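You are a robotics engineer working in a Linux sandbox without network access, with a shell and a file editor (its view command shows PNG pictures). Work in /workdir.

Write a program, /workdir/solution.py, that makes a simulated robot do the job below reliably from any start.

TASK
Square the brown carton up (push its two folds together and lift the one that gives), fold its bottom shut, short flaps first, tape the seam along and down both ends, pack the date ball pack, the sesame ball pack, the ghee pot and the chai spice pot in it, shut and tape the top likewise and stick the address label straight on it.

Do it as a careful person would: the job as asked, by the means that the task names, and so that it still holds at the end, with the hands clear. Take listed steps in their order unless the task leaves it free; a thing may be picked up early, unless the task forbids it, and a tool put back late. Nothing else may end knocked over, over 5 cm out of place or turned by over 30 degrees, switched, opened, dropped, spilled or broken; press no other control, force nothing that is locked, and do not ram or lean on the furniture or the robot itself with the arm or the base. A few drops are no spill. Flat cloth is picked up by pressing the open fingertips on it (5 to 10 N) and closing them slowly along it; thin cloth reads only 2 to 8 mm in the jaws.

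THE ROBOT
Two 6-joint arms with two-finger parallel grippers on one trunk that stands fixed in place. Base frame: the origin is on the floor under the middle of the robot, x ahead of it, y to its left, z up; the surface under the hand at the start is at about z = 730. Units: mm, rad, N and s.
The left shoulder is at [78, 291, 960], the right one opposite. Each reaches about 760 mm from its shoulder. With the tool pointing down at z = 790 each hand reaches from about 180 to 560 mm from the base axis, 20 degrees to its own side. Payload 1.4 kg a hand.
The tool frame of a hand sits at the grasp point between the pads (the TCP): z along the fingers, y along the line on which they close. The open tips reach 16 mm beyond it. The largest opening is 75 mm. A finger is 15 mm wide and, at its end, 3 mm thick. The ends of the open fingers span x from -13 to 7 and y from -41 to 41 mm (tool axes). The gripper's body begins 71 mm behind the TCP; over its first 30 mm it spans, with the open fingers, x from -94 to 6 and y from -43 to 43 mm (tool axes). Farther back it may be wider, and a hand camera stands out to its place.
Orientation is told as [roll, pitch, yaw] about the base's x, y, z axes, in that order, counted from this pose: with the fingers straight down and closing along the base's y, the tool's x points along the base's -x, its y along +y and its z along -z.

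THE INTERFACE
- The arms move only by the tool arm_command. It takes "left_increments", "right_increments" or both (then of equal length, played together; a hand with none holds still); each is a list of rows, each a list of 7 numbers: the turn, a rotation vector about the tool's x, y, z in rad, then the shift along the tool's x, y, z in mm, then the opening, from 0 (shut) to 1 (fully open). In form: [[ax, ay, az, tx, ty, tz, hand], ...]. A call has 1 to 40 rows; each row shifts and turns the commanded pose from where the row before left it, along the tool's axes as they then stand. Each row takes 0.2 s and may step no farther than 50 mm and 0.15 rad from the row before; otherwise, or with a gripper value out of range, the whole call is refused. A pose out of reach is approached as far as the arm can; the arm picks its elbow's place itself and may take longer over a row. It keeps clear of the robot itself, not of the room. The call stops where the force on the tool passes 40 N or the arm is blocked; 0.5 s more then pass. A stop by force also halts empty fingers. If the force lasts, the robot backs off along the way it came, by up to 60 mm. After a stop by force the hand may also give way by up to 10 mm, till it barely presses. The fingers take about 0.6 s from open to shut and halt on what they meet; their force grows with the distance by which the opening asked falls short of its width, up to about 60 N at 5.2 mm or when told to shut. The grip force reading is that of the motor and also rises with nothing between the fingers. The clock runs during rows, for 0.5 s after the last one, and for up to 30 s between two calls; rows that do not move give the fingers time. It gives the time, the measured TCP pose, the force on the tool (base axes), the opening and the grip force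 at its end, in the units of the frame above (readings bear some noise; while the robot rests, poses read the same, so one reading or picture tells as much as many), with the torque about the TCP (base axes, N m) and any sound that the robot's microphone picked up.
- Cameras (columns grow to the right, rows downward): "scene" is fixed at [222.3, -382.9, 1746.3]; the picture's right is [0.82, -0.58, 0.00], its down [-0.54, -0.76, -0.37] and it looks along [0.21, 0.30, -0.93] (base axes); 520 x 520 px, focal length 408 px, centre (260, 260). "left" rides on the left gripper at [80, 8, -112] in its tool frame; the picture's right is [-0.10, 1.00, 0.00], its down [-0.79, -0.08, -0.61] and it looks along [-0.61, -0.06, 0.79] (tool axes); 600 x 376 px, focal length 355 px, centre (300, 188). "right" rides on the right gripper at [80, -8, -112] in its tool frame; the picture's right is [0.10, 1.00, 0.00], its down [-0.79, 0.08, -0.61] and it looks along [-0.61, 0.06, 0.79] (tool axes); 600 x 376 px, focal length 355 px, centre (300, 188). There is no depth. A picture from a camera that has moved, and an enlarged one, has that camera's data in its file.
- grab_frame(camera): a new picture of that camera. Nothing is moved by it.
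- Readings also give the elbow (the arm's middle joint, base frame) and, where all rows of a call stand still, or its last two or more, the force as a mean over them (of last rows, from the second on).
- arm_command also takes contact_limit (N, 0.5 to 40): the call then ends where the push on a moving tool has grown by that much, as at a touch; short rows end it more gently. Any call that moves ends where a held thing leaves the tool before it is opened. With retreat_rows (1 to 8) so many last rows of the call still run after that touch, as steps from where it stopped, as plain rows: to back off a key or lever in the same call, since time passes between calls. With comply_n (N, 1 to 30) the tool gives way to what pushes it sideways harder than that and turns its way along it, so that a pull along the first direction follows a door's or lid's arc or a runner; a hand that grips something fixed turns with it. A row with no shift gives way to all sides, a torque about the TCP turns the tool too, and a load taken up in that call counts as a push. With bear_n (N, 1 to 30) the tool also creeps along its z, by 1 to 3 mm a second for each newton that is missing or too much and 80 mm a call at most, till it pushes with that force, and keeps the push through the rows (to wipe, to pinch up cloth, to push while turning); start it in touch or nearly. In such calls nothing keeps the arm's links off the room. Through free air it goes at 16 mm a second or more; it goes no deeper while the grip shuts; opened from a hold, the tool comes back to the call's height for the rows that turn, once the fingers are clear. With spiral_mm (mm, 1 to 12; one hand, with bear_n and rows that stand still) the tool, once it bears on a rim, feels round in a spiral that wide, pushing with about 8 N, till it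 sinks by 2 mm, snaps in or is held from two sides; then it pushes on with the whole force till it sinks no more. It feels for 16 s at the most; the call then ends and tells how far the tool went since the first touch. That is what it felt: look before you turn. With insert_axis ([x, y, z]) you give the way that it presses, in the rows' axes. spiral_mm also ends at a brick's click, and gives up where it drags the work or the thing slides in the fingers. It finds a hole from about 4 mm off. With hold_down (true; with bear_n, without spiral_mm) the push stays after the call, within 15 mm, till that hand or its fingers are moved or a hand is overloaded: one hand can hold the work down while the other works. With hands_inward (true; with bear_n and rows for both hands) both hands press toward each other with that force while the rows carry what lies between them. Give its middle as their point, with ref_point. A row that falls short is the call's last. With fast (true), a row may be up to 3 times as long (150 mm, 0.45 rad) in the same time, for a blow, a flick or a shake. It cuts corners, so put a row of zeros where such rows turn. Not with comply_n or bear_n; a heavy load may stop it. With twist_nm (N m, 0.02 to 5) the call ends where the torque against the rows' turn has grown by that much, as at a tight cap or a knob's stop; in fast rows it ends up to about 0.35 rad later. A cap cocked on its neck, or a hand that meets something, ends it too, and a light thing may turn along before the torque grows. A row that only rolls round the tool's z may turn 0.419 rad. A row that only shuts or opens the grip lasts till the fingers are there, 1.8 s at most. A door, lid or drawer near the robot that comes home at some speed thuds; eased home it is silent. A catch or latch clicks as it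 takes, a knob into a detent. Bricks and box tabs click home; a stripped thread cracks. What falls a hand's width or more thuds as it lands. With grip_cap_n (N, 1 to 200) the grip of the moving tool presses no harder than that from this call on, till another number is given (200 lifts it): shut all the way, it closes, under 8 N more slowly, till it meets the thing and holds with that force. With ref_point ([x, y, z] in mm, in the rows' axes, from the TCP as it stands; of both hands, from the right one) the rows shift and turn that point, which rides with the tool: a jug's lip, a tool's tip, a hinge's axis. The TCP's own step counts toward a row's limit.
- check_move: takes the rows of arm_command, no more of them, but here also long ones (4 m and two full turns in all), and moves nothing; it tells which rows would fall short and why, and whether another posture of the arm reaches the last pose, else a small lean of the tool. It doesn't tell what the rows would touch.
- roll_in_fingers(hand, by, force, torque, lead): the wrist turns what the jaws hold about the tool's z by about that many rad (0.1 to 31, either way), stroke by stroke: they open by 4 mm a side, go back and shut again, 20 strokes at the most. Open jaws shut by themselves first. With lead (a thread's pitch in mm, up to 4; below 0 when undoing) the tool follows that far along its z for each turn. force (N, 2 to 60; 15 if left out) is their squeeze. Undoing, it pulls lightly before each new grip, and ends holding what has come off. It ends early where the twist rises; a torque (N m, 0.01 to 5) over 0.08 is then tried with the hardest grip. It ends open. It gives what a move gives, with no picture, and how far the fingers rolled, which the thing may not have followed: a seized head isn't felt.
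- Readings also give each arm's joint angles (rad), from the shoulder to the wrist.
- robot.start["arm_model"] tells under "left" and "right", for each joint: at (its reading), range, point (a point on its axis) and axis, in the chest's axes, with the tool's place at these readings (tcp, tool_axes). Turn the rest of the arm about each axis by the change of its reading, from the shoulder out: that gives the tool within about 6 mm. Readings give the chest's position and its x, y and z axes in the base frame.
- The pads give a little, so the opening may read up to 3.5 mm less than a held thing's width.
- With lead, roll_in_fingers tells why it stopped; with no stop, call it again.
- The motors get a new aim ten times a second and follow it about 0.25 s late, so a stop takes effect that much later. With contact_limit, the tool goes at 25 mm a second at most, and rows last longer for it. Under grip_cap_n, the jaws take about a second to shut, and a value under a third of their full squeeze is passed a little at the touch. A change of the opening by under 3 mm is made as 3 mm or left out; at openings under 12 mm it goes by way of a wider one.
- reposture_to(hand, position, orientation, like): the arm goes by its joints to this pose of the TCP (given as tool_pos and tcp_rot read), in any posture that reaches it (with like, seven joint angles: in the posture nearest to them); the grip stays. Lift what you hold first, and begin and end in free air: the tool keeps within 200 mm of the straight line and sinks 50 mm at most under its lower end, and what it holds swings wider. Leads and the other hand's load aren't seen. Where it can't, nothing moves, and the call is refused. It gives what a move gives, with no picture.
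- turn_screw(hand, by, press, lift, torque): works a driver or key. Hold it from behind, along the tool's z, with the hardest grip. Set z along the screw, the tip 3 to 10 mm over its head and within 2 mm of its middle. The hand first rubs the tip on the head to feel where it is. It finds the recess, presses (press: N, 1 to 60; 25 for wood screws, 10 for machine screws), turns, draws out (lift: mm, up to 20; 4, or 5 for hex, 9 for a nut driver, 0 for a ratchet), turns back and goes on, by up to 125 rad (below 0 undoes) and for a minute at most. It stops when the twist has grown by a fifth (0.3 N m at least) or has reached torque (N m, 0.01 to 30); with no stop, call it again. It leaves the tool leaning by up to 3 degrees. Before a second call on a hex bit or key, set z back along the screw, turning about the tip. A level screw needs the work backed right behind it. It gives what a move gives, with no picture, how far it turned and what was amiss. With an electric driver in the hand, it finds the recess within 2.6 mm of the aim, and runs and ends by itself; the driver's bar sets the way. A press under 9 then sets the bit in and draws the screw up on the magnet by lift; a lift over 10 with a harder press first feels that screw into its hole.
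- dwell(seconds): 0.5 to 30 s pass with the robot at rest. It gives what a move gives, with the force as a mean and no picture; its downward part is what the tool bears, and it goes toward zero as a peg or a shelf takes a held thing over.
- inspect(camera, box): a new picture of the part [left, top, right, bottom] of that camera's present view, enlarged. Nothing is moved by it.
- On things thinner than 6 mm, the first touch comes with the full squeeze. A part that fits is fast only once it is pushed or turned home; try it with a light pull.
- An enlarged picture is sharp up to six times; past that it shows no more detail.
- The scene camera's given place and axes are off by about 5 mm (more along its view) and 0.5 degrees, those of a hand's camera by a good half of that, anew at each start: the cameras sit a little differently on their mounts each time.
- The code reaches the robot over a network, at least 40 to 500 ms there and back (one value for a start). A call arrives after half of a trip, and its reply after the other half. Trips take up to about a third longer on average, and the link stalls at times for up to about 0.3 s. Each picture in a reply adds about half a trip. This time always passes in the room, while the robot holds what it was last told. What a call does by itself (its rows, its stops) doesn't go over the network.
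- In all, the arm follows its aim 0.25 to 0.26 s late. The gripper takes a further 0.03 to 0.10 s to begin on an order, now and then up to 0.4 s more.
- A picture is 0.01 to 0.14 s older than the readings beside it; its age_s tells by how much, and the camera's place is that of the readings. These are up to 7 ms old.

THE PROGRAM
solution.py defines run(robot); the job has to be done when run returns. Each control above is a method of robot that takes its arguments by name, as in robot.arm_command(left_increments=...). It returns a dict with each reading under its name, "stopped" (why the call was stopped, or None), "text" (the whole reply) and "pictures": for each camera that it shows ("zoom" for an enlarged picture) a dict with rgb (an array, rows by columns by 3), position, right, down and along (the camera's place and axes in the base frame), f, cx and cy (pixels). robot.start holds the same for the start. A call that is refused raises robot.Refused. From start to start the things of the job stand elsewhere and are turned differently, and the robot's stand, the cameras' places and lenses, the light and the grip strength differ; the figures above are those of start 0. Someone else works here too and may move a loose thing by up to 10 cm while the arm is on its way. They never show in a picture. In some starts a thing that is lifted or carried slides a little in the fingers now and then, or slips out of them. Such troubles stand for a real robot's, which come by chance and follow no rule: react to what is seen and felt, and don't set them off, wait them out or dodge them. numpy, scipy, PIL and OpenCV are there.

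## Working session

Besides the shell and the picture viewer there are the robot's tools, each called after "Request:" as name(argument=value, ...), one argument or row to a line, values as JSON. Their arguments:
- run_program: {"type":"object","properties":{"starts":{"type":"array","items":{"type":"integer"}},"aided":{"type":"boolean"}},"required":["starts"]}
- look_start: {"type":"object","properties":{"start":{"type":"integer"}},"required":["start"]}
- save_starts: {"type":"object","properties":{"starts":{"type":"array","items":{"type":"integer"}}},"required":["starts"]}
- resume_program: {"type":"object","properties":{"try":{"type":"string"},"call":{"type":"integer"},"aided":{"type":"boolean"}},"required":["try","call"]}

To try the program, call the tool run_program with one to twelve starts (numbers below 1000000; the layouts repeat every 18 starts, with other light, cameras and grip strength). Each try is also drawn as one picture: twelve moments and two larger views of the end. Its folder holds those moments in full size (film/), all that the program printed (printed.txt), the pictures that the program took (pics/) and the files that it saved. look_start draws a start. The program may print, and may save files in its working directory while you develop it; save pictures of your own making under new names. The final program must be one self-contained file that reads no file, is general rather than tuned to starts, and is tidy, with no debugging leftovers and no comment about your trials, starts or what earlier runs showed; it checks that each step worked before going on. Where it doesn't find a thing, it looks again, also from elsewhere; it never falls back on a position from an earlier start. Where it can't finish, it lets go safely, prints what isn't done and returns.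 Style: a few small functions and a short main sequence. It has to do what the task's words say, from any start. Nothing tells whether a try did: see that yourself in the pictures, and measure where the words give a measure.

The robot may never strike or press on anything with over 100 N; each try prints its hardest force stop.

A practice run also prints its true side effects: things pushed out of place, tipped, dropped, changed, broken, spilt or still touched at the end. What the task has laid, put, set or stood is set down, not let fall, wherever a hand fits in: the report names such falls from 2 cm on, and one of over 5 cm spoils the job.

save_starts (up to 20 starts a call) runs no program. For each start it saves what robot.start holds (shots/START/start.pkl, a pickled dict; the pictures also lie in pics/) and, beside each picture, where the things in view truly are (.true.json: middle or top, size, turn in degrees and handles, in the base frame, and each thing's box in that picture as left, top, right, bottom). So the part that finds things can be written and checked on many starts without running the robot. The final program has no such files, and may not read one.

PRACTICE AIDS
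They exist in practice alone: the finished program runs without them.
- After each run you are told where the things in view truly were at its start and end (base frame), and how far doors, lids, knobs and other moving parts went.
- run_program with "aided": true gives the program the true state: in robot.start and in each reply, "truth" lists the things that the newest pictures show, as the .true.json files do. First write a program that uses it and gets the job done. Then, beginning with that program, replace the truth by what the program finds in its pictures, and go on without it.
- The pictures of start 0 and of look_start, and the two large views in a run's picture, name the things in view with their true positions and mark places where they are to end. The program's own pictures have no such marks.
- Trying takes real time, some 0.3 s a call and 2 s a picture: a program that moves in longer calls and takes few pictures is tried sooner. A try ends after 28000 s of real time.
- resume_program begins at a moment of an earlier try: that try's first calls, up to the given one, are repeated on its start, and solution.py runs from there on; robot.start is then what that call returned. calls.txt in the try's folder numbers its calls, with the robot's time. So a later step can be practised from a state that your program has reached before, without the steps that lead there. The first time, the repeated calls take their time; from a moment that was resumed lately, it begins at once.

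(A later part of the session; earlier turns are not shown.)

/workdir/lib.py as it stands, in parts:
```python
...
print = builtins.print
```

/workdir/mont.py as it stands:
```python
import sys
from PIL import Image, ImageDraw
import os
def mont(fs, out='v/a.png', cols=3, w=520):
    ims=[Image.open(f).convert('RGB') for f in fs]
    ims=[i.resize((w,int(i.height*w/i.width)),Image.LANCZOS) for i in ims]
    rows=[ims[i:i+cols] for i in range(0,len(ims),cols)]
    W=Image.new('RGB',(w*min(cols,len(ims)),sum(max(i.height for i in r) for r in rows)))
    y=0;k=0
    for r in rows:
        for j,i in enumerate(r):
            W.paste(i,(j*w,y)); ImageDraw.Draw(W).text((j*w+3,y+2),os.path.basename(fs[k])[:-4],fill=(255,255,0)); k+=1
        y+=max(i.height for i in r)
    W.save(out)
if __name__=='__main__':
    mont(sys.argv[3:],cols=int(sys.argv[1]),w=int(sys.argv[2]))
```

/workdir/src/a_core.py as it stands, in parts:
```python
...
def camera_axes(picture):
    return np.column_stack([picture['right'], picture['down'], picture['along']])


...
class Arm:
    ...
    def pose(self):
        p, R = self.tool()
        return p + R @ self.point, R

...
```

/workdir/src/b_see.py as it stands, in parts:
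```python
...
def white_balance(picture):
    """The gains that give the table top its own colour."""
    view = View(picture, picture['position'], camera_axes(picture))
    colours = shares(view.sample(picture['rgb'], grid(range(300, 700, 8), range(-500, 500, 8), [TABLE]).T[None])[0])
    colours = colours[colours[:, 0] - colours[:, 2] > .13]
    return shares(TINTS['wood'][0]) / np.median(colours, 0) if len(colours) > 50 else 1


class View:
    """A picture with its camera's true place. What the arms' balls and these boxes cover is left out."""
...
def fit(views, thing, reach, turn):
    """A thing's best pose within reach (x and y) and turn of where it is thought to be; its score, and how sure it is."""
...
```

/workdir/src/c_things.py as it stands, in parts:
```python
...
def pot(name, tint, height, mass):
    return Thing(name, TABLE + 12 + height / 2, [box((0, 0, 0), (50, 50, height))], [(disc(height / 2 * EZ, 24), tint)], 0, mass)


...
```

```bash
cd /workdir; P=runs/123_start1008/pics; ls $P | grep png | sort -n | tail -48 | tr '\n' ' '; grep -n -A28 "^def grasp" src/*.py | cut -d- -f3- ; python3 mont.py 4 450 $P/901_zoom.png $P/905_zoom.png $P/906_left.png $P/908_zoom.png $P/909_zoom.png $P/914_zoom.png $P/915_left.png $P/919_zoom.png $P/920_zoom.png $P/924_zoom.png $P/925_left.png $P/929_zoom.png
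```

```text
823_zoom.png 828_zoom.png 829_left.png 832_zoom.png 833_zoom.png 838_zoom.png 839_left.png 858_zoom.png 863_zoom.png 864_left.png 867_zoom.png 868_zoom.png 873_zoom.png 874_left.png 891_zoom.png 896_zoom.png 897_left.png 900_zoom.png 901_zoom.png 905_zoom.png 906_left.png 908_zoom.png 909_zoom.png 914_zoom.png 915_left.png 919_zoom.png 920_zoom.png 924_zoom.png 925_left.png 928_zoom.png 929_zoom.png 934_zoom.png 938_zoom.png 939_left.png 941_zoom.png 942_zoom.png 947_zoom.png 948_left.png 951_zoom.png 952_zoom.png 957_zoom.png 958_left.png 960_zoom.png 961_zoom.png 965_zoom.png 966_left.png 968_zoom.png 969_zoom.png src/h_gun.py:5:def grasp(bot, arm, thing, at, turn, width, force=200):
    """Shut the fingers on a thing and lift it. Taken at a slant, it lines up with them as it comes free."""
    bot.jaws(arm, 0, force)
    if not -5 < arm.opening - width < 12:
        bot.jaws(arm, width + 25)
        raise Failed(f'the {thing.name} is not in the fingers')
    del bot.things[thing.name]
    arm.hold(thing, at, turn)
    arm.taken, arm.force, arm.trim = arm.goal, -9.81 * thing.mass * EZ, np.zeros(6)
    bot.go(arm, 10, p=arm.taken[0] + 30 * EZ, force=0)
    bot.go(arm, 20, p=arm.taken[0] + 85 * EZ)
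    if abs(arm.opening - width) > 5:
        raise Failed(f'the {thing.name} is askew in the fingers')


def set_down(bot, arm, p, R):
    """Set what the hand holds on the table, with the TCP at this pose."""
    arm.use(np.zeros(3))
    bot.travel(arm, p + 70 * EZ, R)
    bot.follow({arm: [dict(p=p + 12 * EZ)]}, 1.5, 12)
    bot.go(arm, 4, p=p - 2 * EZ)
    bot.note_release(arm)
    bot.go(arm, 4)
    bot.jaws(arm, min(arm.opening + 30, 75))
    bot.go(arm, 15, p=p + 80 * EZ)


BUTT, ROLL, ROLLER = np.array([[-143, -16.5, 0], [35.5, 8.5, 0], [141.5, -50.5, 0]])
FOREHAND = np.array([-52, -16.5, -2]), Ry(-45) @ DOWN
```

View /workdir/v/a.png

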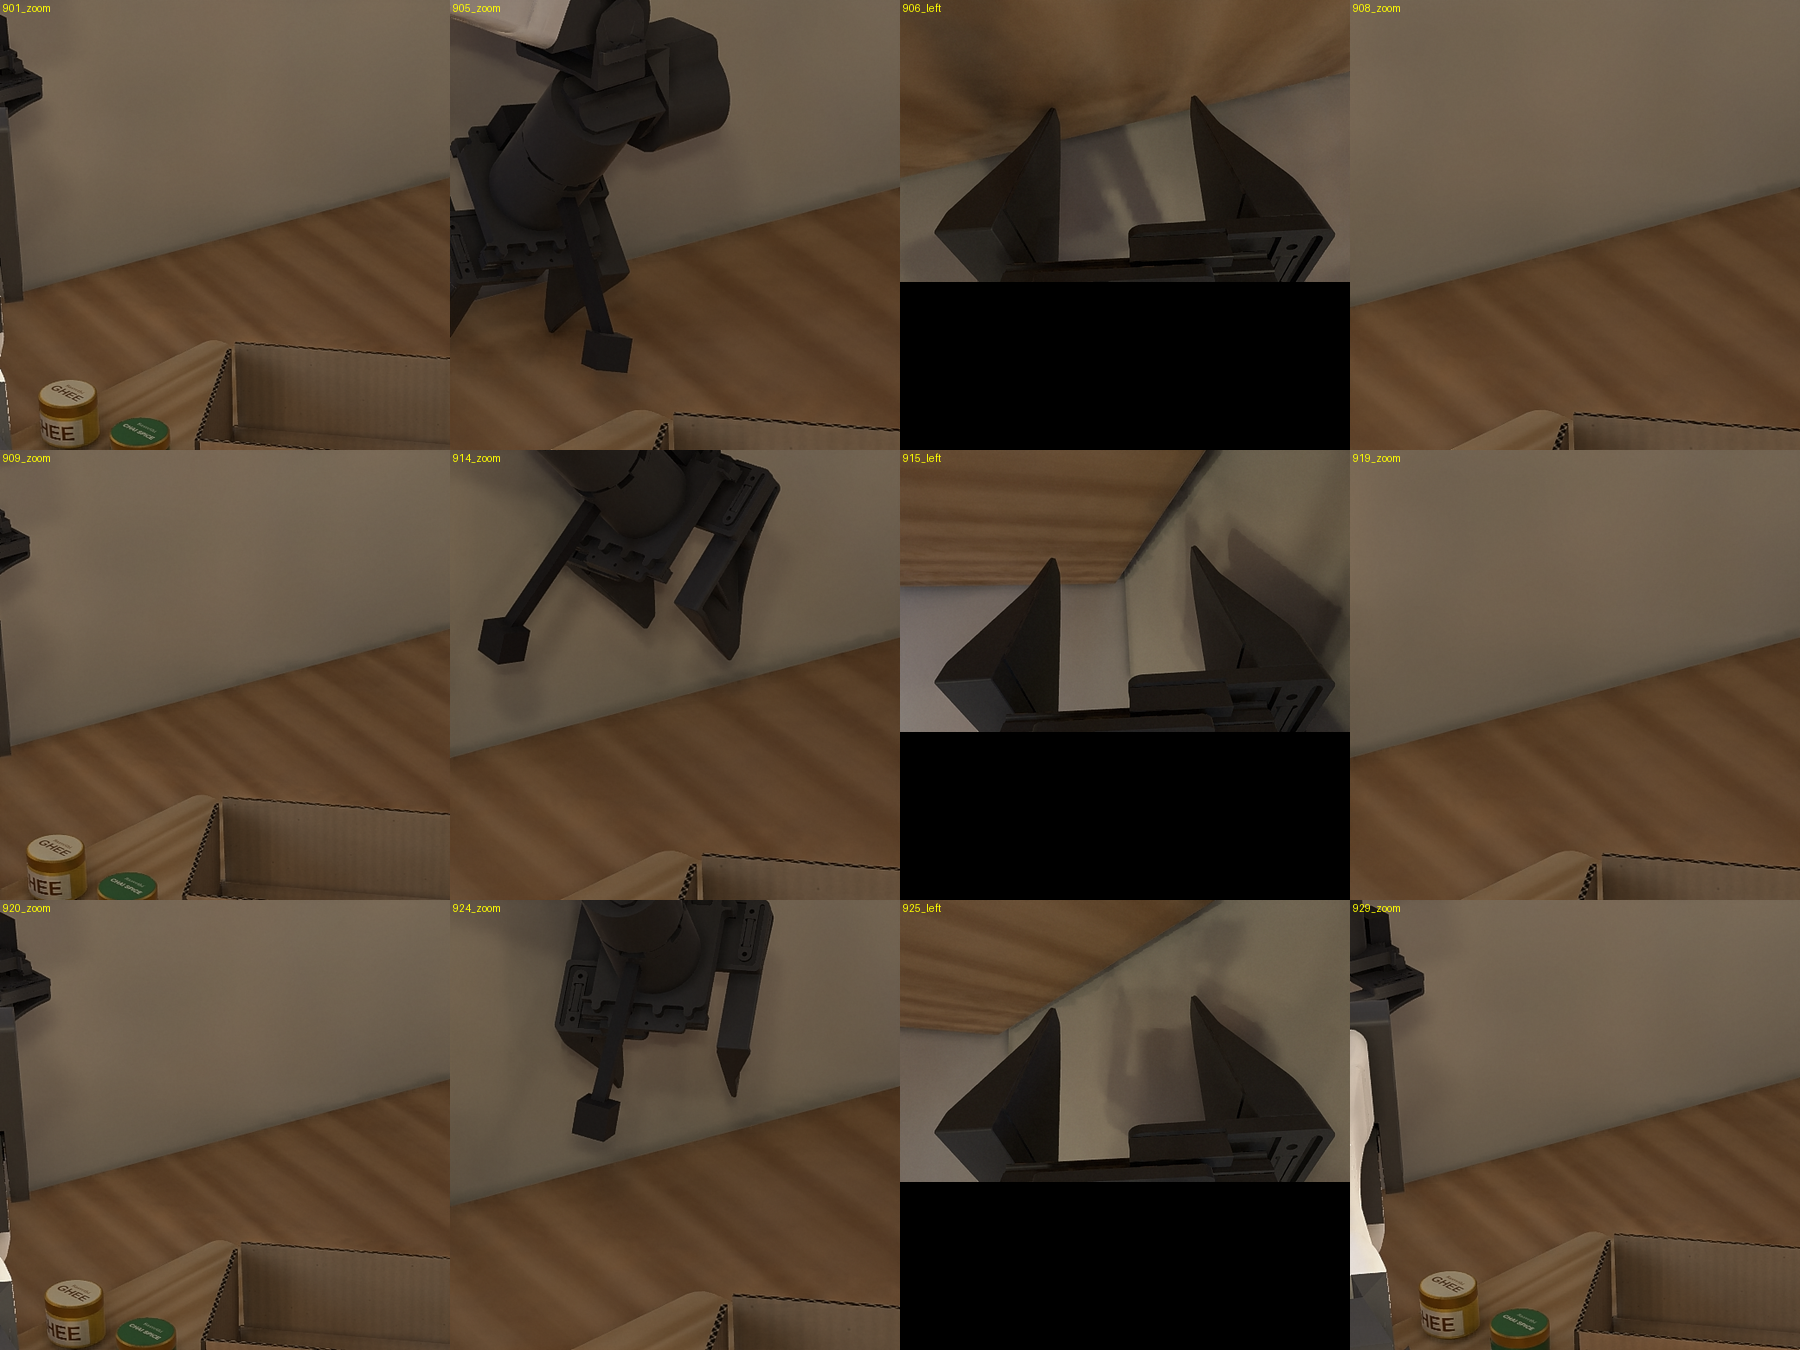

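```bash
cd /workdir; P=runs/123_start1008/pics; ls $P | grep png | sort -n | head -60 | tr '\n' ' '; echo; ls $P | grep png | sort -n | tail -75 | head -30 | tr '\n' ' '; cat src/b_see.py; sed -n 1,50p src/c_things.py; sed -n 120,160p src/c_things.py
```

```text
000_left.png 000_right.png 000_scene.png 004_zoom.png 005_zoom.png 006_zoom.png 008_zoom.png 009_zoom.png 011_zoom.png 012_zoom.png 013_zoom.png 016_left.png 018_left.png 021_left.png 024_left.png 027_left.png 030_left.png 033_left.png 036_left.png 038_left.png 041_left.png 043_left.png 046_left.png 049_left.png 053_left.png 059_right.png 061_right.png 064_right.png 066_right.png 070_right.png 072_right.png 075_right.png 078_right.png 080_right.png 083_right.png 085_right.png 088_right.png 090_right.png 093_right.png 095_zoom.png 097_zoom.png 098_zoom.png 099_zoom.png 100_zoom.png 101_zoom.png 102_zoom.png 104_zoom.png 105_zoom.png 111_zoom.png 112_left.png 113_right.png 162_zoom.png 163_right.png 168_zoom.png 169_right.png 190_zoom.png 191_right.png 197_zoom.png 198_left.png 199_right.png 
648_zoom.png 652_zoom.png 653_left.png 690_zoom.png 712_zoom.png 740_zoom.png 744_zoom.png 745_left.png 747_zoom.png 748_zoom.png 754_zoom.png 755_left.png 757_zoom.png 758_zoom.png 763_zoom.png 764_left.png 781_zoom.png 787_zoom.png 788_left.png 791_zoom.png 792_zoom.png 797_zoom.png 798_left.png 801_zoom.png 802_zoom.png 807_zoom.png 808_left.png 823_zoom.png 828_zoom.png 829_left.png 

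# ---------------------------------------------------------------- fitting shapes to pictures

# Each tint runs from its palest, as gloss and print make it, to its deepest, as in shadow.
TINTS = dict(wood=((133, 97, 67), (145, 96, 55)), white=((104, 98, 95), (106, 98, 94)), cream=((111, 102, 84), (115, 104, 79)),
             purple=((135, 76, 86), (144, 54, 99)), orange=((180, 92, 25), (208, 89, 0)), green=((86, 127, 84), (72, 158, 68)),
             red=((176, 66, 55), (221, 46, 30)), slate=((92, 98, 107), (90, 98, 110)))


def shares(rgb):
    rgb = np.float32(rgb) + 1
    return rgb / rgb.sum(-1, keepdims=True)


def blur(image, sigma):
    return cv2.GaussianBlur(image, (0, 0), sigma)


def white_balance(picture):
    """The gains that give the table top its own colour."""
    view = View(picture, picture['position'], camera_axes(picture))
    colours = shares(view.sample(picture['rgb'], grid(range(300, 700, 8), range(-500, 500, 8), [TABLE]).T[None])[0])
    colours = colours[colours[:, 0] - colours[:, 2] > .13]
    return shares(TINTS['wood'][0]) / np.median(colours, 0) if len(colours) > 50 else 1


class View:
    """A picture with its camera's true place. What the arms' balls and these boxes cover is left out."""

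    def __init__(self, picture, position, axes, gain=1, balls=np.zeros((0, 4)), boxes=()):
        self.picture, self.position, self.axes, self.f, self.gain = picture, position, axes, picture['f'], gain
        self.middle = np.array([picture['cx'], picture['cy']]) - .5
        self.free, self.blurred = np.ones(picture['rgb'].shape[:2], np.uint8), {}
        for corners, _ in solid_faces(boxes):
            cv2.fillConvexPoly(self.free, np.int32(self.project(corners)), 0)
        for (u, v), depth, r in zip(self.project(balls[:, :3]), (balls[:, :3] - position) @ axes[:, 2], balls[:, 3]):
            if depth > 1.4 * r:
                cv2.circle(self.free, (int(u), int(v)), int(self.f * (r + 2) / depth), 0, -1)

    def project(self, points):
        local = (points - self.position) @ self.axes
        return self.middle + self.f * local[..., :2] / np.maximum(local[..., 2:], 1)

    def scale(self, point):
        """Pixels to the mm."""
        return self.f / max((point - self.position) @ self.axes[:, 2], 80)

    def sample(self, image, points):
        pixels = np.float32(self.project(points))
        return cv2.remap(image, pixels[..., 0], pixels[..., 1], cv2.INTER_CUBIC)

    def evidence(self):
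        """Maps of edges in eight directions, then of each tint."""
        rgb = np.float32(self.picture['rgb'])
        y, x = np.mgrid[-7:8, -7:8]
        slopes = []
        for angle in np.arange(8) * 22.5:
            along, across = arc(angle, x, y), arc(angle, y, -x)
            kernel = across * np.exp(-across ** 2 / 2 - along ** 2 / 14)
            slopes.append(norm(cv2.filter2D(np.log(rgb + 8), -1, kernel / (kernel * across).sum()), axis=-1))
        busy = .012 + 2 * blur(np.max(slopes, 0), 3)
        edges = [np.clip((slopes[k] - slopes[k - 4]) / busy, 0, .7) - .08 for k in range(8)]
        colour, tints = shares(blur(rgb, .8) * self.gain), []
        for pale, deep in shares(list(TINTS.values())):
            depth = np.clip((colour - pale) @ (deep - pale) / norm(deep - pale) ** 2, 0, 1)[..., None]
            tints.append(np.exp(-((colour - pale - depth * (deep - pale)) ** 2).sum(-1) / .004) - .1)
        return [layer * self.free for layer in edges + tints]

    def evidence_at(self, points, ways, layers, sigma):
        """The evidence for edges that run these ways through the points, or for a tint (layers from 8 on)."""
        if sigma not in self.blurred:
            self.blurred[sigma] = np.array([np.pad(np.float16(blur(layer, sigma)), 1) for layer in self.evidence])
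        maps, pixels = self.blurred[sigma], self.project(points)
        du, dv = np.moveaxis(self.project(points + ways) - pixels, -1, 0)
        layers = np.where(layers < 8, np.rint(np.arctan2(dv, du) * 8 / np.pi).astype(int) % 8, layers)
        u, v = np.moveaxis(np.clip(np.rint(pixels) + 1, 0, np.array(maps.shape[:0:-1]) - 1).astype(int), -1, 0)
        return np.float32(maps[layers, v, u])


def rectangle(centre, a, b):
    return np.array([centre + i * np.array(a) + j * np.array(b) for i, j in ((1, 1), (1, -1), (-1, -1), (-1, 1))], float)


def disc(centre, radius):
    return centre + radius * Rz(np.arange(0, 360, 20.))[:, :, 0]


def solid_faces(boxes, tint=None):
    sides = [(centre, (R * half).T) for centre, half, R in boxes]
    return [(rectangle(centre + s * side[k], side[k - 1], side[k - 2]), tint) for centre, side in sides for k in range(3) for s in (1, -1)]


def samples(faces, spacing):
    """Points on the faces' edges with their directions, and points on tinted faces; with the map to look each up in."""
    found = []
    for corners, tint in faces:
        middle = corners.mean(0)
        for a, b in zip(corners, np.roll(corners, 1, 0)):
            count = int(norm(b - a) / spacing) + 1
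            for i in range(count):
                p = a + (i + .5) / count * (b - a)
                found.append([*p, *unit(b - a), 0])
                if tint:
                    found.append([*(middle + (.85, .6, .75, .35)[len(found) // 2 % 4] * (p - middle)), *EX, 8 + list(TINTS).index(tint)])
    found = np.array(found)
    return found[:, :3], found[:, 3:6], found[:, 6].astype(int)


def visible(points, eye, boxes):
    free = np.ones(len(points), bool)
    for centre, half, R in boxes:
        start, ray = (points - centre) @ R, unit(eye - points) @ R + 1e-9
        ends = (np.array([[-1], [1]])[..., None] * np.maximum(half - 1.5, .2) - start) / ray
        free &= np.maximum(ends.min(0).max(1), 4) > ends.max(0).min(1)
    return free


def placed(boxes, pose):
    turn = Rz(pose[3])
    return [(pose[:3] + turn @ centre, half, turn @ R) for centre, half, R in boxes]


class Judge:
    """Scores poses (x, y, z, yaw) of a shape, by those of its samples that the views show at a pose nearby."""

    def __init__(self, views, faces, solids, pose, step):
        size = np.ptp(np.vstack([corners for corners, _ in faces]), axis=0).max()
        points, ways, layers = samples(faces, min(size / 5, 3 + 2.5 * step))
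        at, self.parts = points @ Rz(pose[3]).T + pose[:3], []
        for view in views:
            seen = visible(at, view.position, placed(solids, pose))
            sigma = 2 ** np.rint(np.log2(max(.45 * step * view.scale(pose[:3]), .5)))
            self.parts.append((view, points[seen], ways[seen], layers[seen], sigma))
        self.tinted = np.concatenate([part[3] for part in self.parts]) >= 8

    def evidence(self, poses):
        turns = Rz(poses[:, 3]).transpose(0, 2, 1)
        return np.hstack([view.evidence_at(points @ turns + poses[:, None, :3], ways @ turns, layers, sigma)
                          for view, points, ways, layers, sigma in self.parts])

    def scores(self, poses):
        """A wrong tint counts more than a missing edge."""
        batches = map(self.evidence, np.array_split(poses, len(poses) // 1500 + 1))
        return np.concatenate([found.sum(1) + 3 * np.minimum(found[:, self.tinted], 0).sum(1) for found in batches])

    def sureness(self, pose):
        """Over 1 where both the edges and the tints are found well enough."""
        found = self.evidence(pose[None])[0]
        shown = np.concatenate([view.sample(view.free, points[None] @ Rz(pose[3]).T + pose[:3])[0] for view, points, *_ in self.parts])
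        return min(found[kind].sum() / max(shown[kind].sum(), .45 * kind.sum() / len(self.parts)) / enough
                   for kind, enough in ((~self.tinted, .12), (self.tinted, .2)) if kind.any())


def fit(views, thing, reach, turn):
    """A thing's best pose within reach (x and y) and turn of where it is thought to be; its score, and how sure it is."""
    radius = max(norm(corners[:, :2], axis=1).max() for corners, _ in thing.faces)
    stride = np.array([1, 1, 0, min(57 / radius, turn)])
    step = first = 4 if np.max(reach) < 30 else 8 if np.max(reach) < 200 else 12
    spans = np.ceil([*np.broadcast_to(reach, 2), 0, turn] / np.maximum(stride * step, 1e-9))
    best, moves = thing.pose[None], grid(*(np.arange(-n, n + 1) for n in spans)).T
    while step > .4:
        judge = Judge(views, thing.faces, thing.solids, best[0], step)
        for _ in range(1 if step == first else 3):
            poses = np.unique((best[:, None] + moves * stride * step).reshape(-1, 4).round(2), axis=0)
            best = poses[np.argsort(-judge.scores(poses))[:int(8 * min(step, 5) ** 2)]]
        moves, step = grid((-1, 0, 1), (-1, 0, 1), (0,), (-1, 0, 1)).T, step / 2
    return best[0], judge.scores(best[:1])[0], judge.sureness(best[0])


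# ---------------------------------------------------------------- the things

TABLE = 730
WALLS = (112, 76.5)          # from the carton's middle to its end walls and to its long walls
HINGES = (48, 52)            # and to the creases of its short and its long flaps
FLAP = 74
SHORT, LONG = 0, 1
FLAPS = list(itertools.product((1, -1), (SHORT, LONG), (1, -1)))             # end, kind, side
FLAT = 2                     # the angle between the flat carton's walls
HALF_HEIGHT = 54             # of the shut carton


class Thing:
    """A loose thing: the boxes that it fills and the faces that it is known by, in its own frame."""

    def __init__(self, name, z, solids, faces, turn=30, mass=0, heavy=(0, 0, 0)):
        self.name, self.solids, self.faces, self.turn = name, solids, faces, turn
        self.pose, self.mass, self.heavy = np.array([500, -130, z, 0.]), mass, np.array(heavy, float)

    @property
    def centre(self):
        return self.pose[:3]

    @property
    def axes(self):
        return Rz(self.pose[3])

    @property
    def size(self):
        return 2 * self.solids[0][1]

    def boxes(self):
        return placed(self.solids, self.pose)

    def corners(self, pose=None):
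        pose = self.pose if pose is None else pose
        return np.vstack([corners for corners, _ in self.faces]) @ Rz(pose[3]).T + pose[:3]

    def balls(self):
        found = []
        for centre, half, _ in self.solids:
            r = min(*half, 18)
            found += [(*(centre + p), r + 2) for p in grid(*(np.linspace(r - h, h - r, int((h - r) / 15 + 1.9)) for h in half)).T]
        return np.array(found)


class Carton(Thing):
    """The squared carton. Its axes run along it, across it and toward the end that is being shut; its walls meet at `angle`."""


def ball_pack(name, tint):
    solids = [box((0, 0, 0), (135, 42, 38))]
    return Thing(name, TABLE + 31, solids, solid_faces(solids, tint) + [(rectangle(19 * EZ, 64.5 * EX, 18.5 * EY), None)], 90, .09)


def pot(name, tint, height, mass):
    return Thing(name, TABLE + 12 + height / 2, [box((0, 0, 0), (50, 50, height))], [(disc(height / 2 * EZ, 24), tint)], 0, mass)


def tape_gun():
    """Its x runs from the handle to the roller, its y toward the roll."""
    solids = [box((-90, -16.5, 2), (126, 21, 33)), box((35, 8, 0), (106, 106, 50)), box((112, -32, 0), (60, 40, 50))]
    discs = [(disc((35.5, 8.5, 24), 55), None), (disc((35.5, 8.5, 24), 38), 'red'), (disc((141.5, -51, 25), 12), None)]
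    return Thing('tape gun', TABLE + 29, solids, solid_faces(solids[:1], 'red') + discs, 50, .5, (20, 0, 0))


def address_label():
    """It lies on its feeder, and its end toward -x overhangs."""
    feeder, label = box((30.5, 0, -39), (109, 118, 72)), box((0, 0, -1), (114, 76, 2))
    return Thing('label', TABLE + 75, [feeder, label], solid_faces([feeder], 'slate') + [(rectangle(0 * EZ, 57 * EX, 38 * EY), 'white')], 45)


def leaflet():
    up, back = Ry(30)[:, 2], Ry(30)[:, 0]
    return Thing('leaflet', TABLE, [box(152 * up + 10 * back, (20, 420, 304), Ry(30))], [(rectangle(152 * up, 210 * EY, 152 * up), 'white')], 15)


def order_board():
    solids = [box((0, 0, 0), (170, 270, 12))]
    return Thing('board', TABLE + 6, solids, solid_faces(solids), 90)
```

```bash
cd /workdir; P=runs/123_start1008/pics; python3 mont.py 4 450 $P/000_scene.png $P/102_zoom.png $P/104_zoom.png $P/105_zoom.png $P/712_zoom.png $P/740_zoom.png $P/744_zoom.png $P/745_left.png $P/747_zoom.png $P/748_zoom.png $P/754_zoom.png $P/755_left.png; cat $P/104_zoom.json
```

```text
{"position": [-341.2, -1326.3, 1709.4], "right": [0.842, -0.5395, 0.0], "down": [-0.2821, -0.4403, -0.8523], "along": [0.4598, 0.7177, -0.523], "f": 1924.7, "cx": 374.5, "cy": 406.8, "age_s": 0.095}
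```

View /workdir/v/a.png

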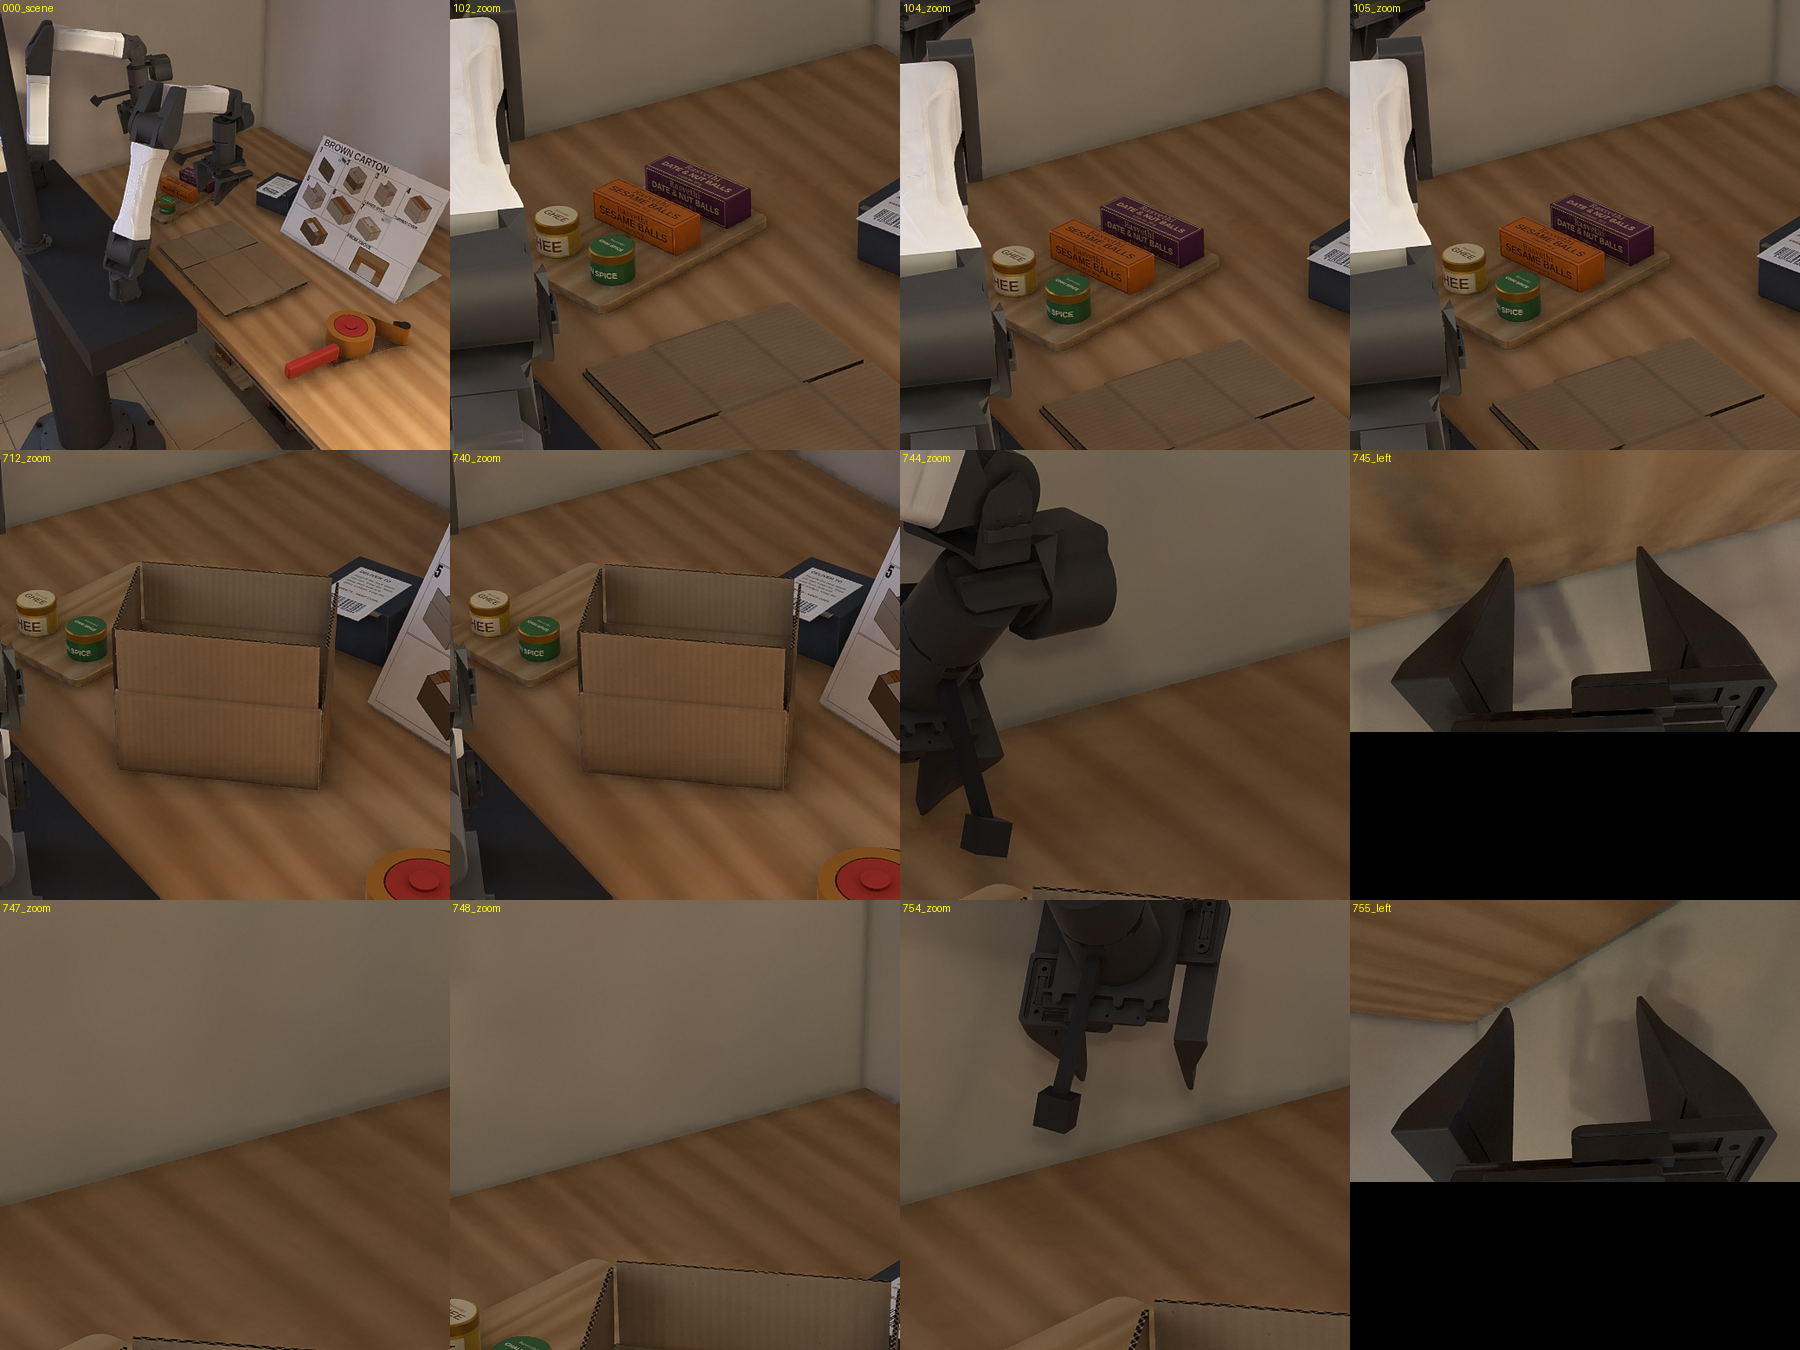

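```bash
cd /workdir; grep -h "see .* \(ghee p\|chai s\) sure" runs/1[01][0-9]_*/log.txt runs/120_*/log.txt | awk '{print $6}' | sort -n | uniq -c | head -14 | tr '\n' ';'; echo; grep -H "see .* \(ghee p\|chai s\) sure [01]\." runs/1[01][0-9]_*/log.txt runs/120_*/log.txt | cut -c1-170 | head -20; cat lib.py | head -40; python3 mont.py 4 500 $(for s in 09 10 11 12 13 14 15 16 17 18 19; do ls runs/123_start10$s/pics/*zoom.png | sort -t/ -k4 -n | tail -1; done)
```

```text
      1 -0.1;      6 -0.0;      1 0.0;      1 0.2;      1 0.3;      2 0.4;      5 0.5;      5 0.6;      4 0.7;      1 0.8;      5 0.9;      5 1.0;      5 1.1;      3 1.2;
runs/100_start211/log.txt:  see 745 chai s sure 0.4 [482 108 761   0] moved [0 0 0 0] true-seen [  4 -12   0] -15 NOT FOUND
runs/100_start211/log.txt:  see 751 chai s sure 1.2 [452 134 761   0] moved [-31  26   0   0] true-seen [ 34 -38   0] -15
runs/100_start211/log.txt:  see 756 chai s sure 1.4 [483 108 761   0] moved [ 32 -26   0   0] true-seen [  3 -12   0] -15
runs/100_start211/log.txt:  see 761 chai s sure 0.5 [483 108 761   0] moved [0 0 0 0] true-seen [  3 -12   0] -15 NOT FOUND
runs/100_start211/log.txt:  see 767 chai s sure 0.2 [483 109 761   0] moved [0 0 0 0] true-seen [  3 -13   0] -15 NOT FOUND
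runs/100_start211/log.txt:  see 770 chai s sure 1.8 [483 109 761   0] moved [0 0 0 0] true-seen [  3 -13   0] -15
runs/100_start211/log.txt:  see 775 chai s sure 0.4 [483 108 761   0] moved [0 0 0 0] true-seen [  3 -12   0] -15 NOT FOUND
runs/100_start214/log.txt:  see 826 chai s sure 1.7 [414  73 761   0] moved [2 0 0 0] true-seen [ -3 -12   0] -8
runs/101_start217/log.txt:  see 80 chai s sure 1.8 [244 171 761   0] moved [-112   92    0    0] true-seen [ 2 -8  0] 32
runs/101_start232/log.txt:  see 1014 chai s sure 1.8 [512   5 761   0] moved [-2 -2  0  0] true-seen [ 4 -4  0] 22
runs/102_start203/log.txt:  see 743 chai s sure 1.9 [494 198 761   0] moved [0 0 0 0] true-seen [-9 -4  0] -25
runs/102_start234/log.txt:  see 714 chai s sure 1.4 [394 145 761   0] moved [ 0 -2  0  0] true-seen [ 2 -8  0] 15
runs/102_start240/log.txt:  see 740 chai s sure 0.9 [464  44 761   0] moved [2 0 0 0] true-seen [-2 -1  0] -12 NOT FOUND
runs/102_start240/log.txt:  see 747 chai s sure 0.9 [464  44 761   0] moved [2 0 0 0] true-seen [-2 -1  0] -12 NOT FOUND
runs/102_start241/log.txt:  see 707 chai s sure 1.0 [342 311 761   0] moved [0 1 0 0] true-seen [-7  1  0] -19
runs/102_start248/log.txt:  see 728 chai s sure 1.7 [518 134 761   0] moved [0 0 0 0] true-seen [-2  2  0] -16
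runs/102_start250/log.txt:  see 751 chai s sure 1.7 [520   4 761   0] moved [1 0 0 0] true-seen [-4 -3  0] 22
runs/102_start251/log.txt:  see 752 chai s sure 0.0 [454   4 761   0] moved [-58 -62   0   0] true-seen [-35  82   0] 40 NOT FOUND
runs/103_start250/log.txt:  see 856 chai s sure 1.8 [518   2 761   0] moved [ 0 -2  0  0] true-seen [-3 -1  0] 22
runs/103_start253/log.txt:  see 77 chai s sure 1.5 [245 164 761   0] moved [-112   92    0    0] true-seen [ 1 -1  0] 32
import os, glob, pickle, sys
os.environ['OMP_NUM_THREADS'] = '1'
src = ''.join(open(f).read() for f in sorted(glob.glob('/workdir/src/[a-z]_*.py')))
exec(compile(src, '/workdir/solution.py', 'exec'), globals())
DRY = True; register()
class _R:
    start = {}; Refused = KeyError
def ck(run, k):
    d = os.path.basename(sorted(glob.glob(f'/workdir/runs/{run}*'))[0]); return restore(_R(), f'{d}/ck{k}.pkl')[0]
def seen(f):
    vs, thing, pose, truth = pickle.load(open(f, 'rb')); views = []
    for jpg, pic, position, axes, gain, free in vs:
        v = View(dict(pic, rgb=cv2.imdecode(jpg, 1)), position, axes, gain); v.free = cv2.imdecode(free, 0); views.append(v)
    return views, thing, pose, truth
print = builtins.print
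```

View /workdir/v/a.png

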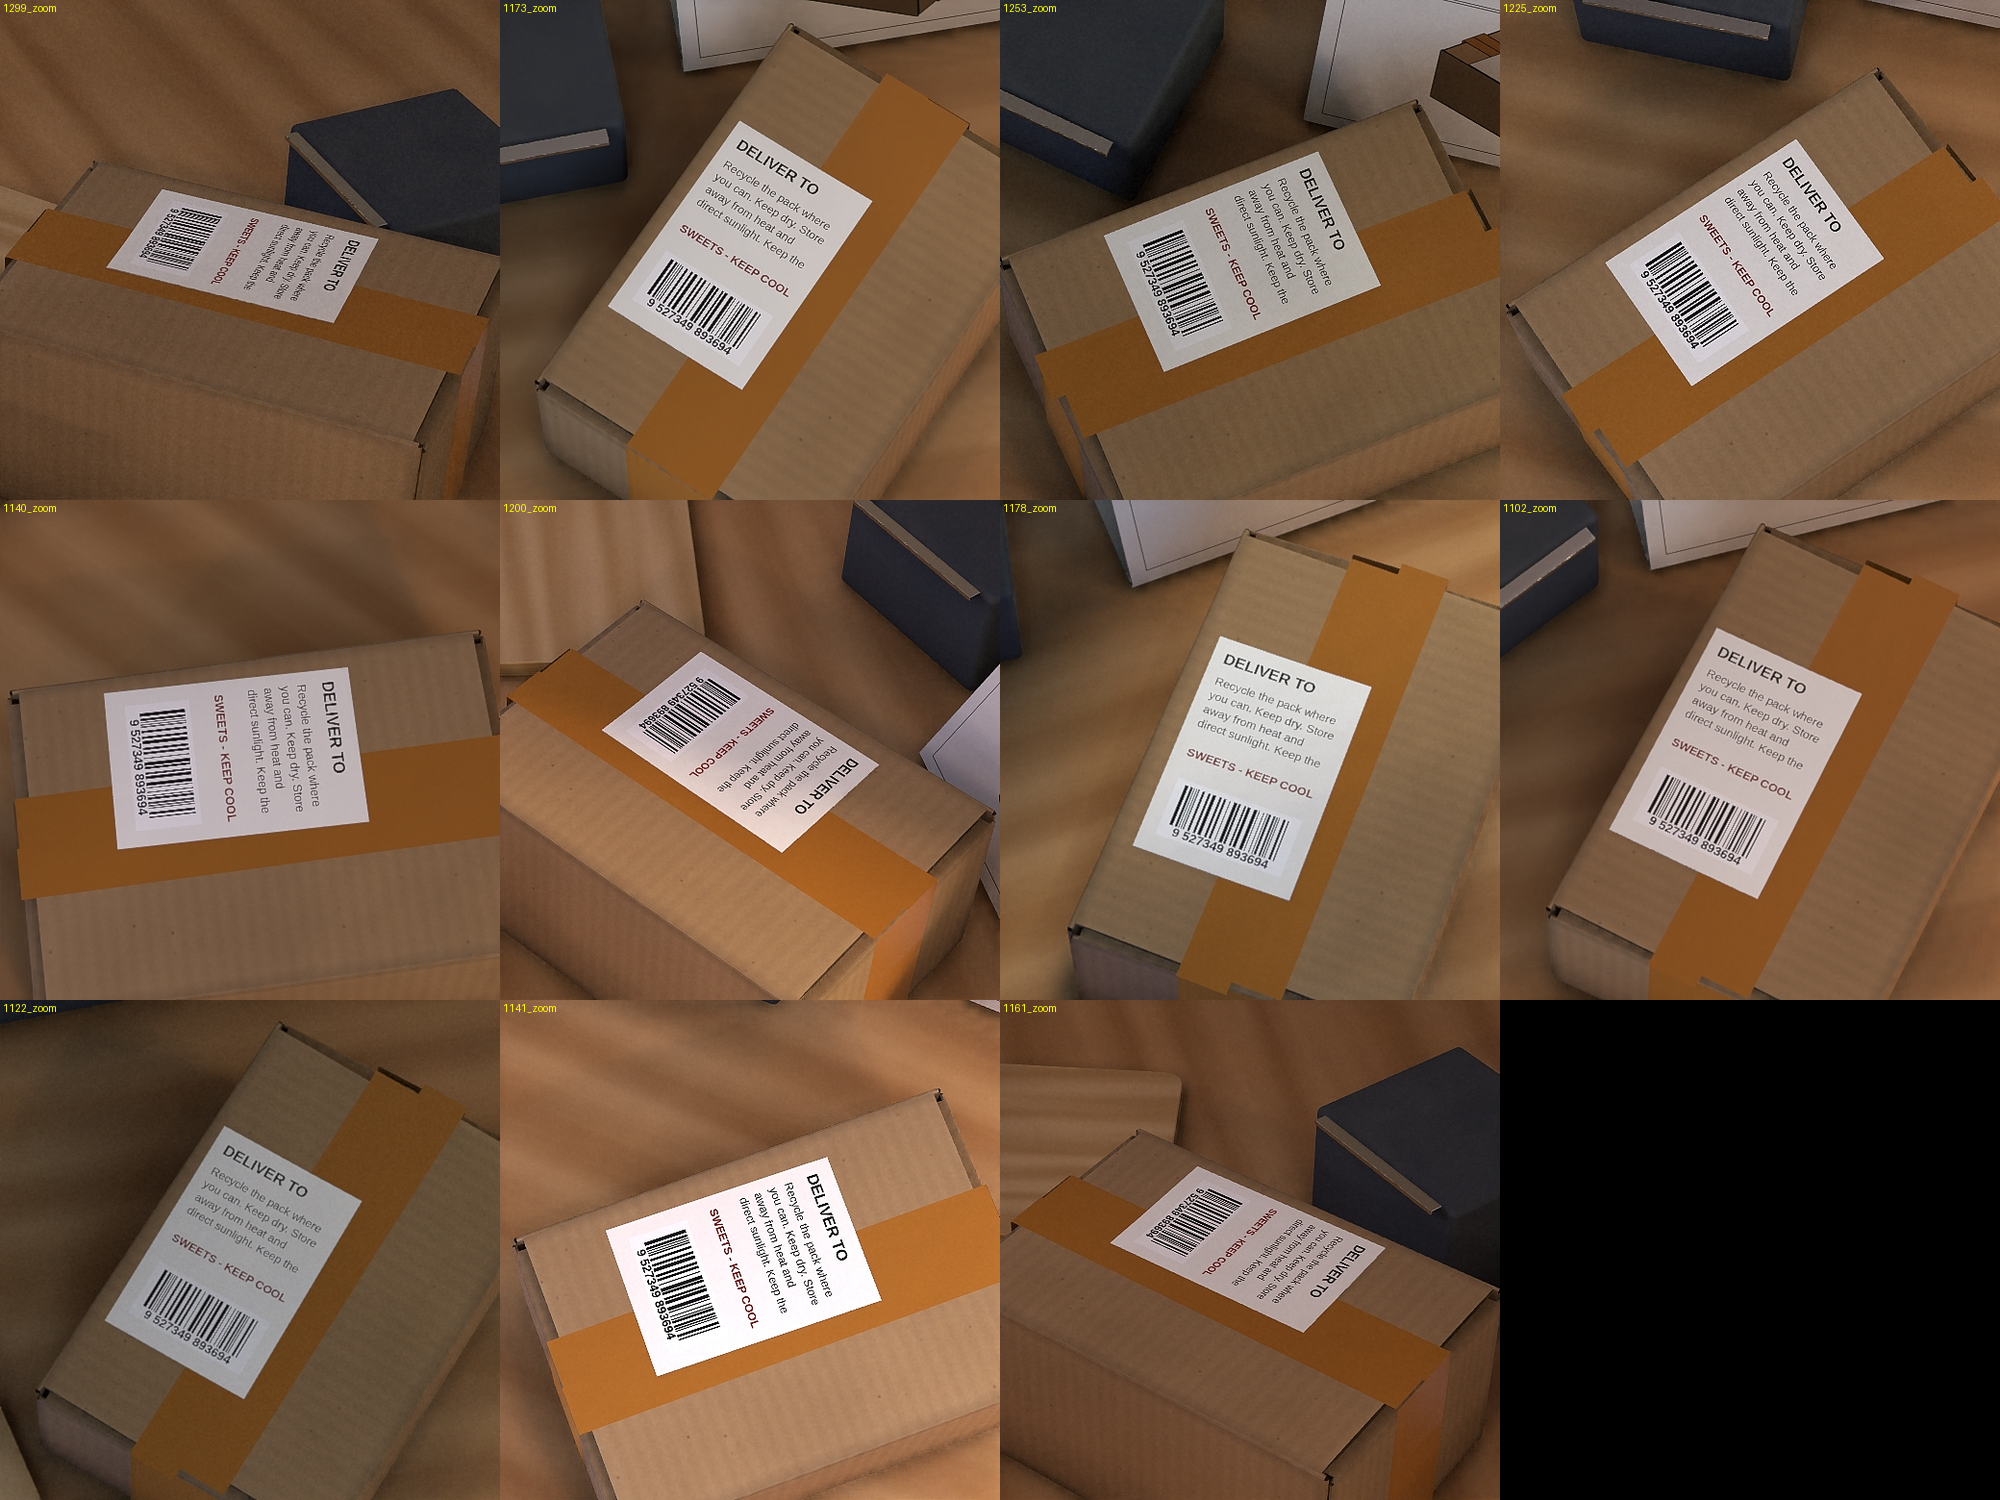

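```bash
cd /workdir; for n in "ghee p" "chai s"; do echo $n; grep -h "see .* $n sure" runs/11[0-9]_*/log.txt runs/12[0-2]_*/log.txt | awk '{print $6}' | sort -n | uniq -c | head -14 | tr -s ' ' | tr '\n' ';'; echo; done; grep -H "see .* ghee p sure \([01]\.\|2\.[0-3]\|-\)" runs/1[01][0-9]_*/log.txt runs/120_*/log.txt | cut -c1-150 | tail -24; grep -H "see .* chai s sure \([01]\.\|-\)" runs/11[0-9]_*/log.txt runs/120_*/log.txt | cut -c1-150 | tail
cat > t1.py <<'E'
from lib import *
def load(f):
    j=json.load(open(f+'.json')); p={k:np.array(v) if isinstance(v,list) else v for k,v in j.items()}; p['rgb']=np.array(Image.open(f+'.png').convert('RGB')); return p
P='runs/123_start1008/pics/'
gain=white_balance(load(P+'000_scene'))
for n,near,reach in (('104_zoom',(517,216),230),('104_zoom',(517,216),150),('104_zoom',(461,201),130),('104_zoom',(461,201),190),('104_zoom',(373,224),25),('748_zoom',(560,470),190),('909_zoom',(500,450),190)):
    p=load(P+n); v=View(p,p['position'],camera_axes(p),gain)
    t=pot('ghee pot','cream',42,.07); t.pose[:2]=near
    print(n,near,reach,*fit([v],t,reach,0))
E
python3 t1.py
```

```text
ghee p
 1 1.1; 1 2.4; 3 2.9; 2 3.3; 2 3.4; 2 3.5; 1 3.6; 7 3.7; 4 3.8; 8 3.9; 4 4.0; 3 4.1; 9 4.2; 19 4.3;
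chai s
 1 -0.0; 1 0.3; 2 0.5; 3 0.6; 2 0.7; 1 1.0; 2 1.1; 1 1.2; 1 1.4; 2 1.5; 2 1.6; 1 1.9; 2 2.0; 2 2.2;
runs/109_start286/log.txt:  see 745 ghee p sure 0.6 [490 -58 763 -22] moved [100 -21   0   0] true-seen [-102   21    0] 42 NOT FOUND
runs/109_start286/log.txt:  see 747 ghee p sure 0.7 [469  13 763 -22] moved [79 50  0  0] true-seen [-81 -50   0] 42 NOT FOUND
runs/109_start286/log.txt:  see 748 ghee p sure 0.9 [474  20 763 -22] moved [83 56  0  0] true-seen [-86 -57   0] 42 NOT FOUND
runs/109_start286/log.txt:  see 757 ghee p sure 1.0 [348  73 763 -22] moved [-41 110   0   0] true-seen [  40 -110    0] 42 NOT FOUND
runs/117_start369/log.txt:  see 666 ghee p sure 1.1 [515 107 763   0] moved [1 0 0 0] true-seen [0 0 0] 12
runs/119_start417/log.txt:  see 89 chai s sure 0.6 [231 190 761   0] moved [-74 125   0   0] true-seen [5 6 0] 13 NOT FOUND
runs/119_start417/log.txt:  see 92 chai s sure 0.5 [228 132 761   0] moved [-78  67   0   0] true-seen [ 8 64  0] 13 NOT FOUND
runs/119_start417/log.txt:  see 95 chai s sure 0.3 [230 189 761   0] moved [-75 125   0   0] true-seen [6 7 0] 13 NOT FOUND
runs/119_start417/log.txt:  see 99 chai s sure 0.5 [230 189 761   0] moved [-75 124   0   0] true-seen [6 7 0] 13 NOT FOUND
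runs/119_start417/log.txt:  see 185 chai s sure 0.6 [230 189 761   0] moved [-75 124   0   0] true-seen [6 7 0] 13 NOT FOUND
runs/119_start417/log.txt:  see 186 chai s sure 0.7 [231 190 761   0] moved [-74 125   0   0] true-seen [5 6 0] 13 NOT FOUND
runs/119_start417/log.txt:  see 189 chai s sure 1.1 [231 189 761   0] moved [-73 124   0   0] true-seen [5 7 0] 13 NOT FOUND
runs/119_start417/log.txt:  see 192 chai s sure 1.5 [231 190 761   0] moved [-73 124   0   0] true-seen [5 6 0] 13
runs/120_start420/log.txt:  see 753 chai s sure 1.2 [463  44 761   0] moved [ 0 -1  0  0] true-seen [-1  0  0] -12
runs/120_start427/log.txt:  see 722 chai s sure 1.0 [481 104 761   0] moved [-3  0  0  0] true-seen [ 5 -8  0] -15Traceback (most recent call last):
  File "/workdir/t1.py", line 9, in <module>
    print(n,near,reach,*fit([v],t,reach,0))
                        ~~~^^^^^^^^^^^^^^^
  File "/workdir/solution.py", line 2154, in <lambda>
  File "/workdir/solution.py", line 2190, in _
AttributeError: 'Thing' object has no attribute 'angle'
```

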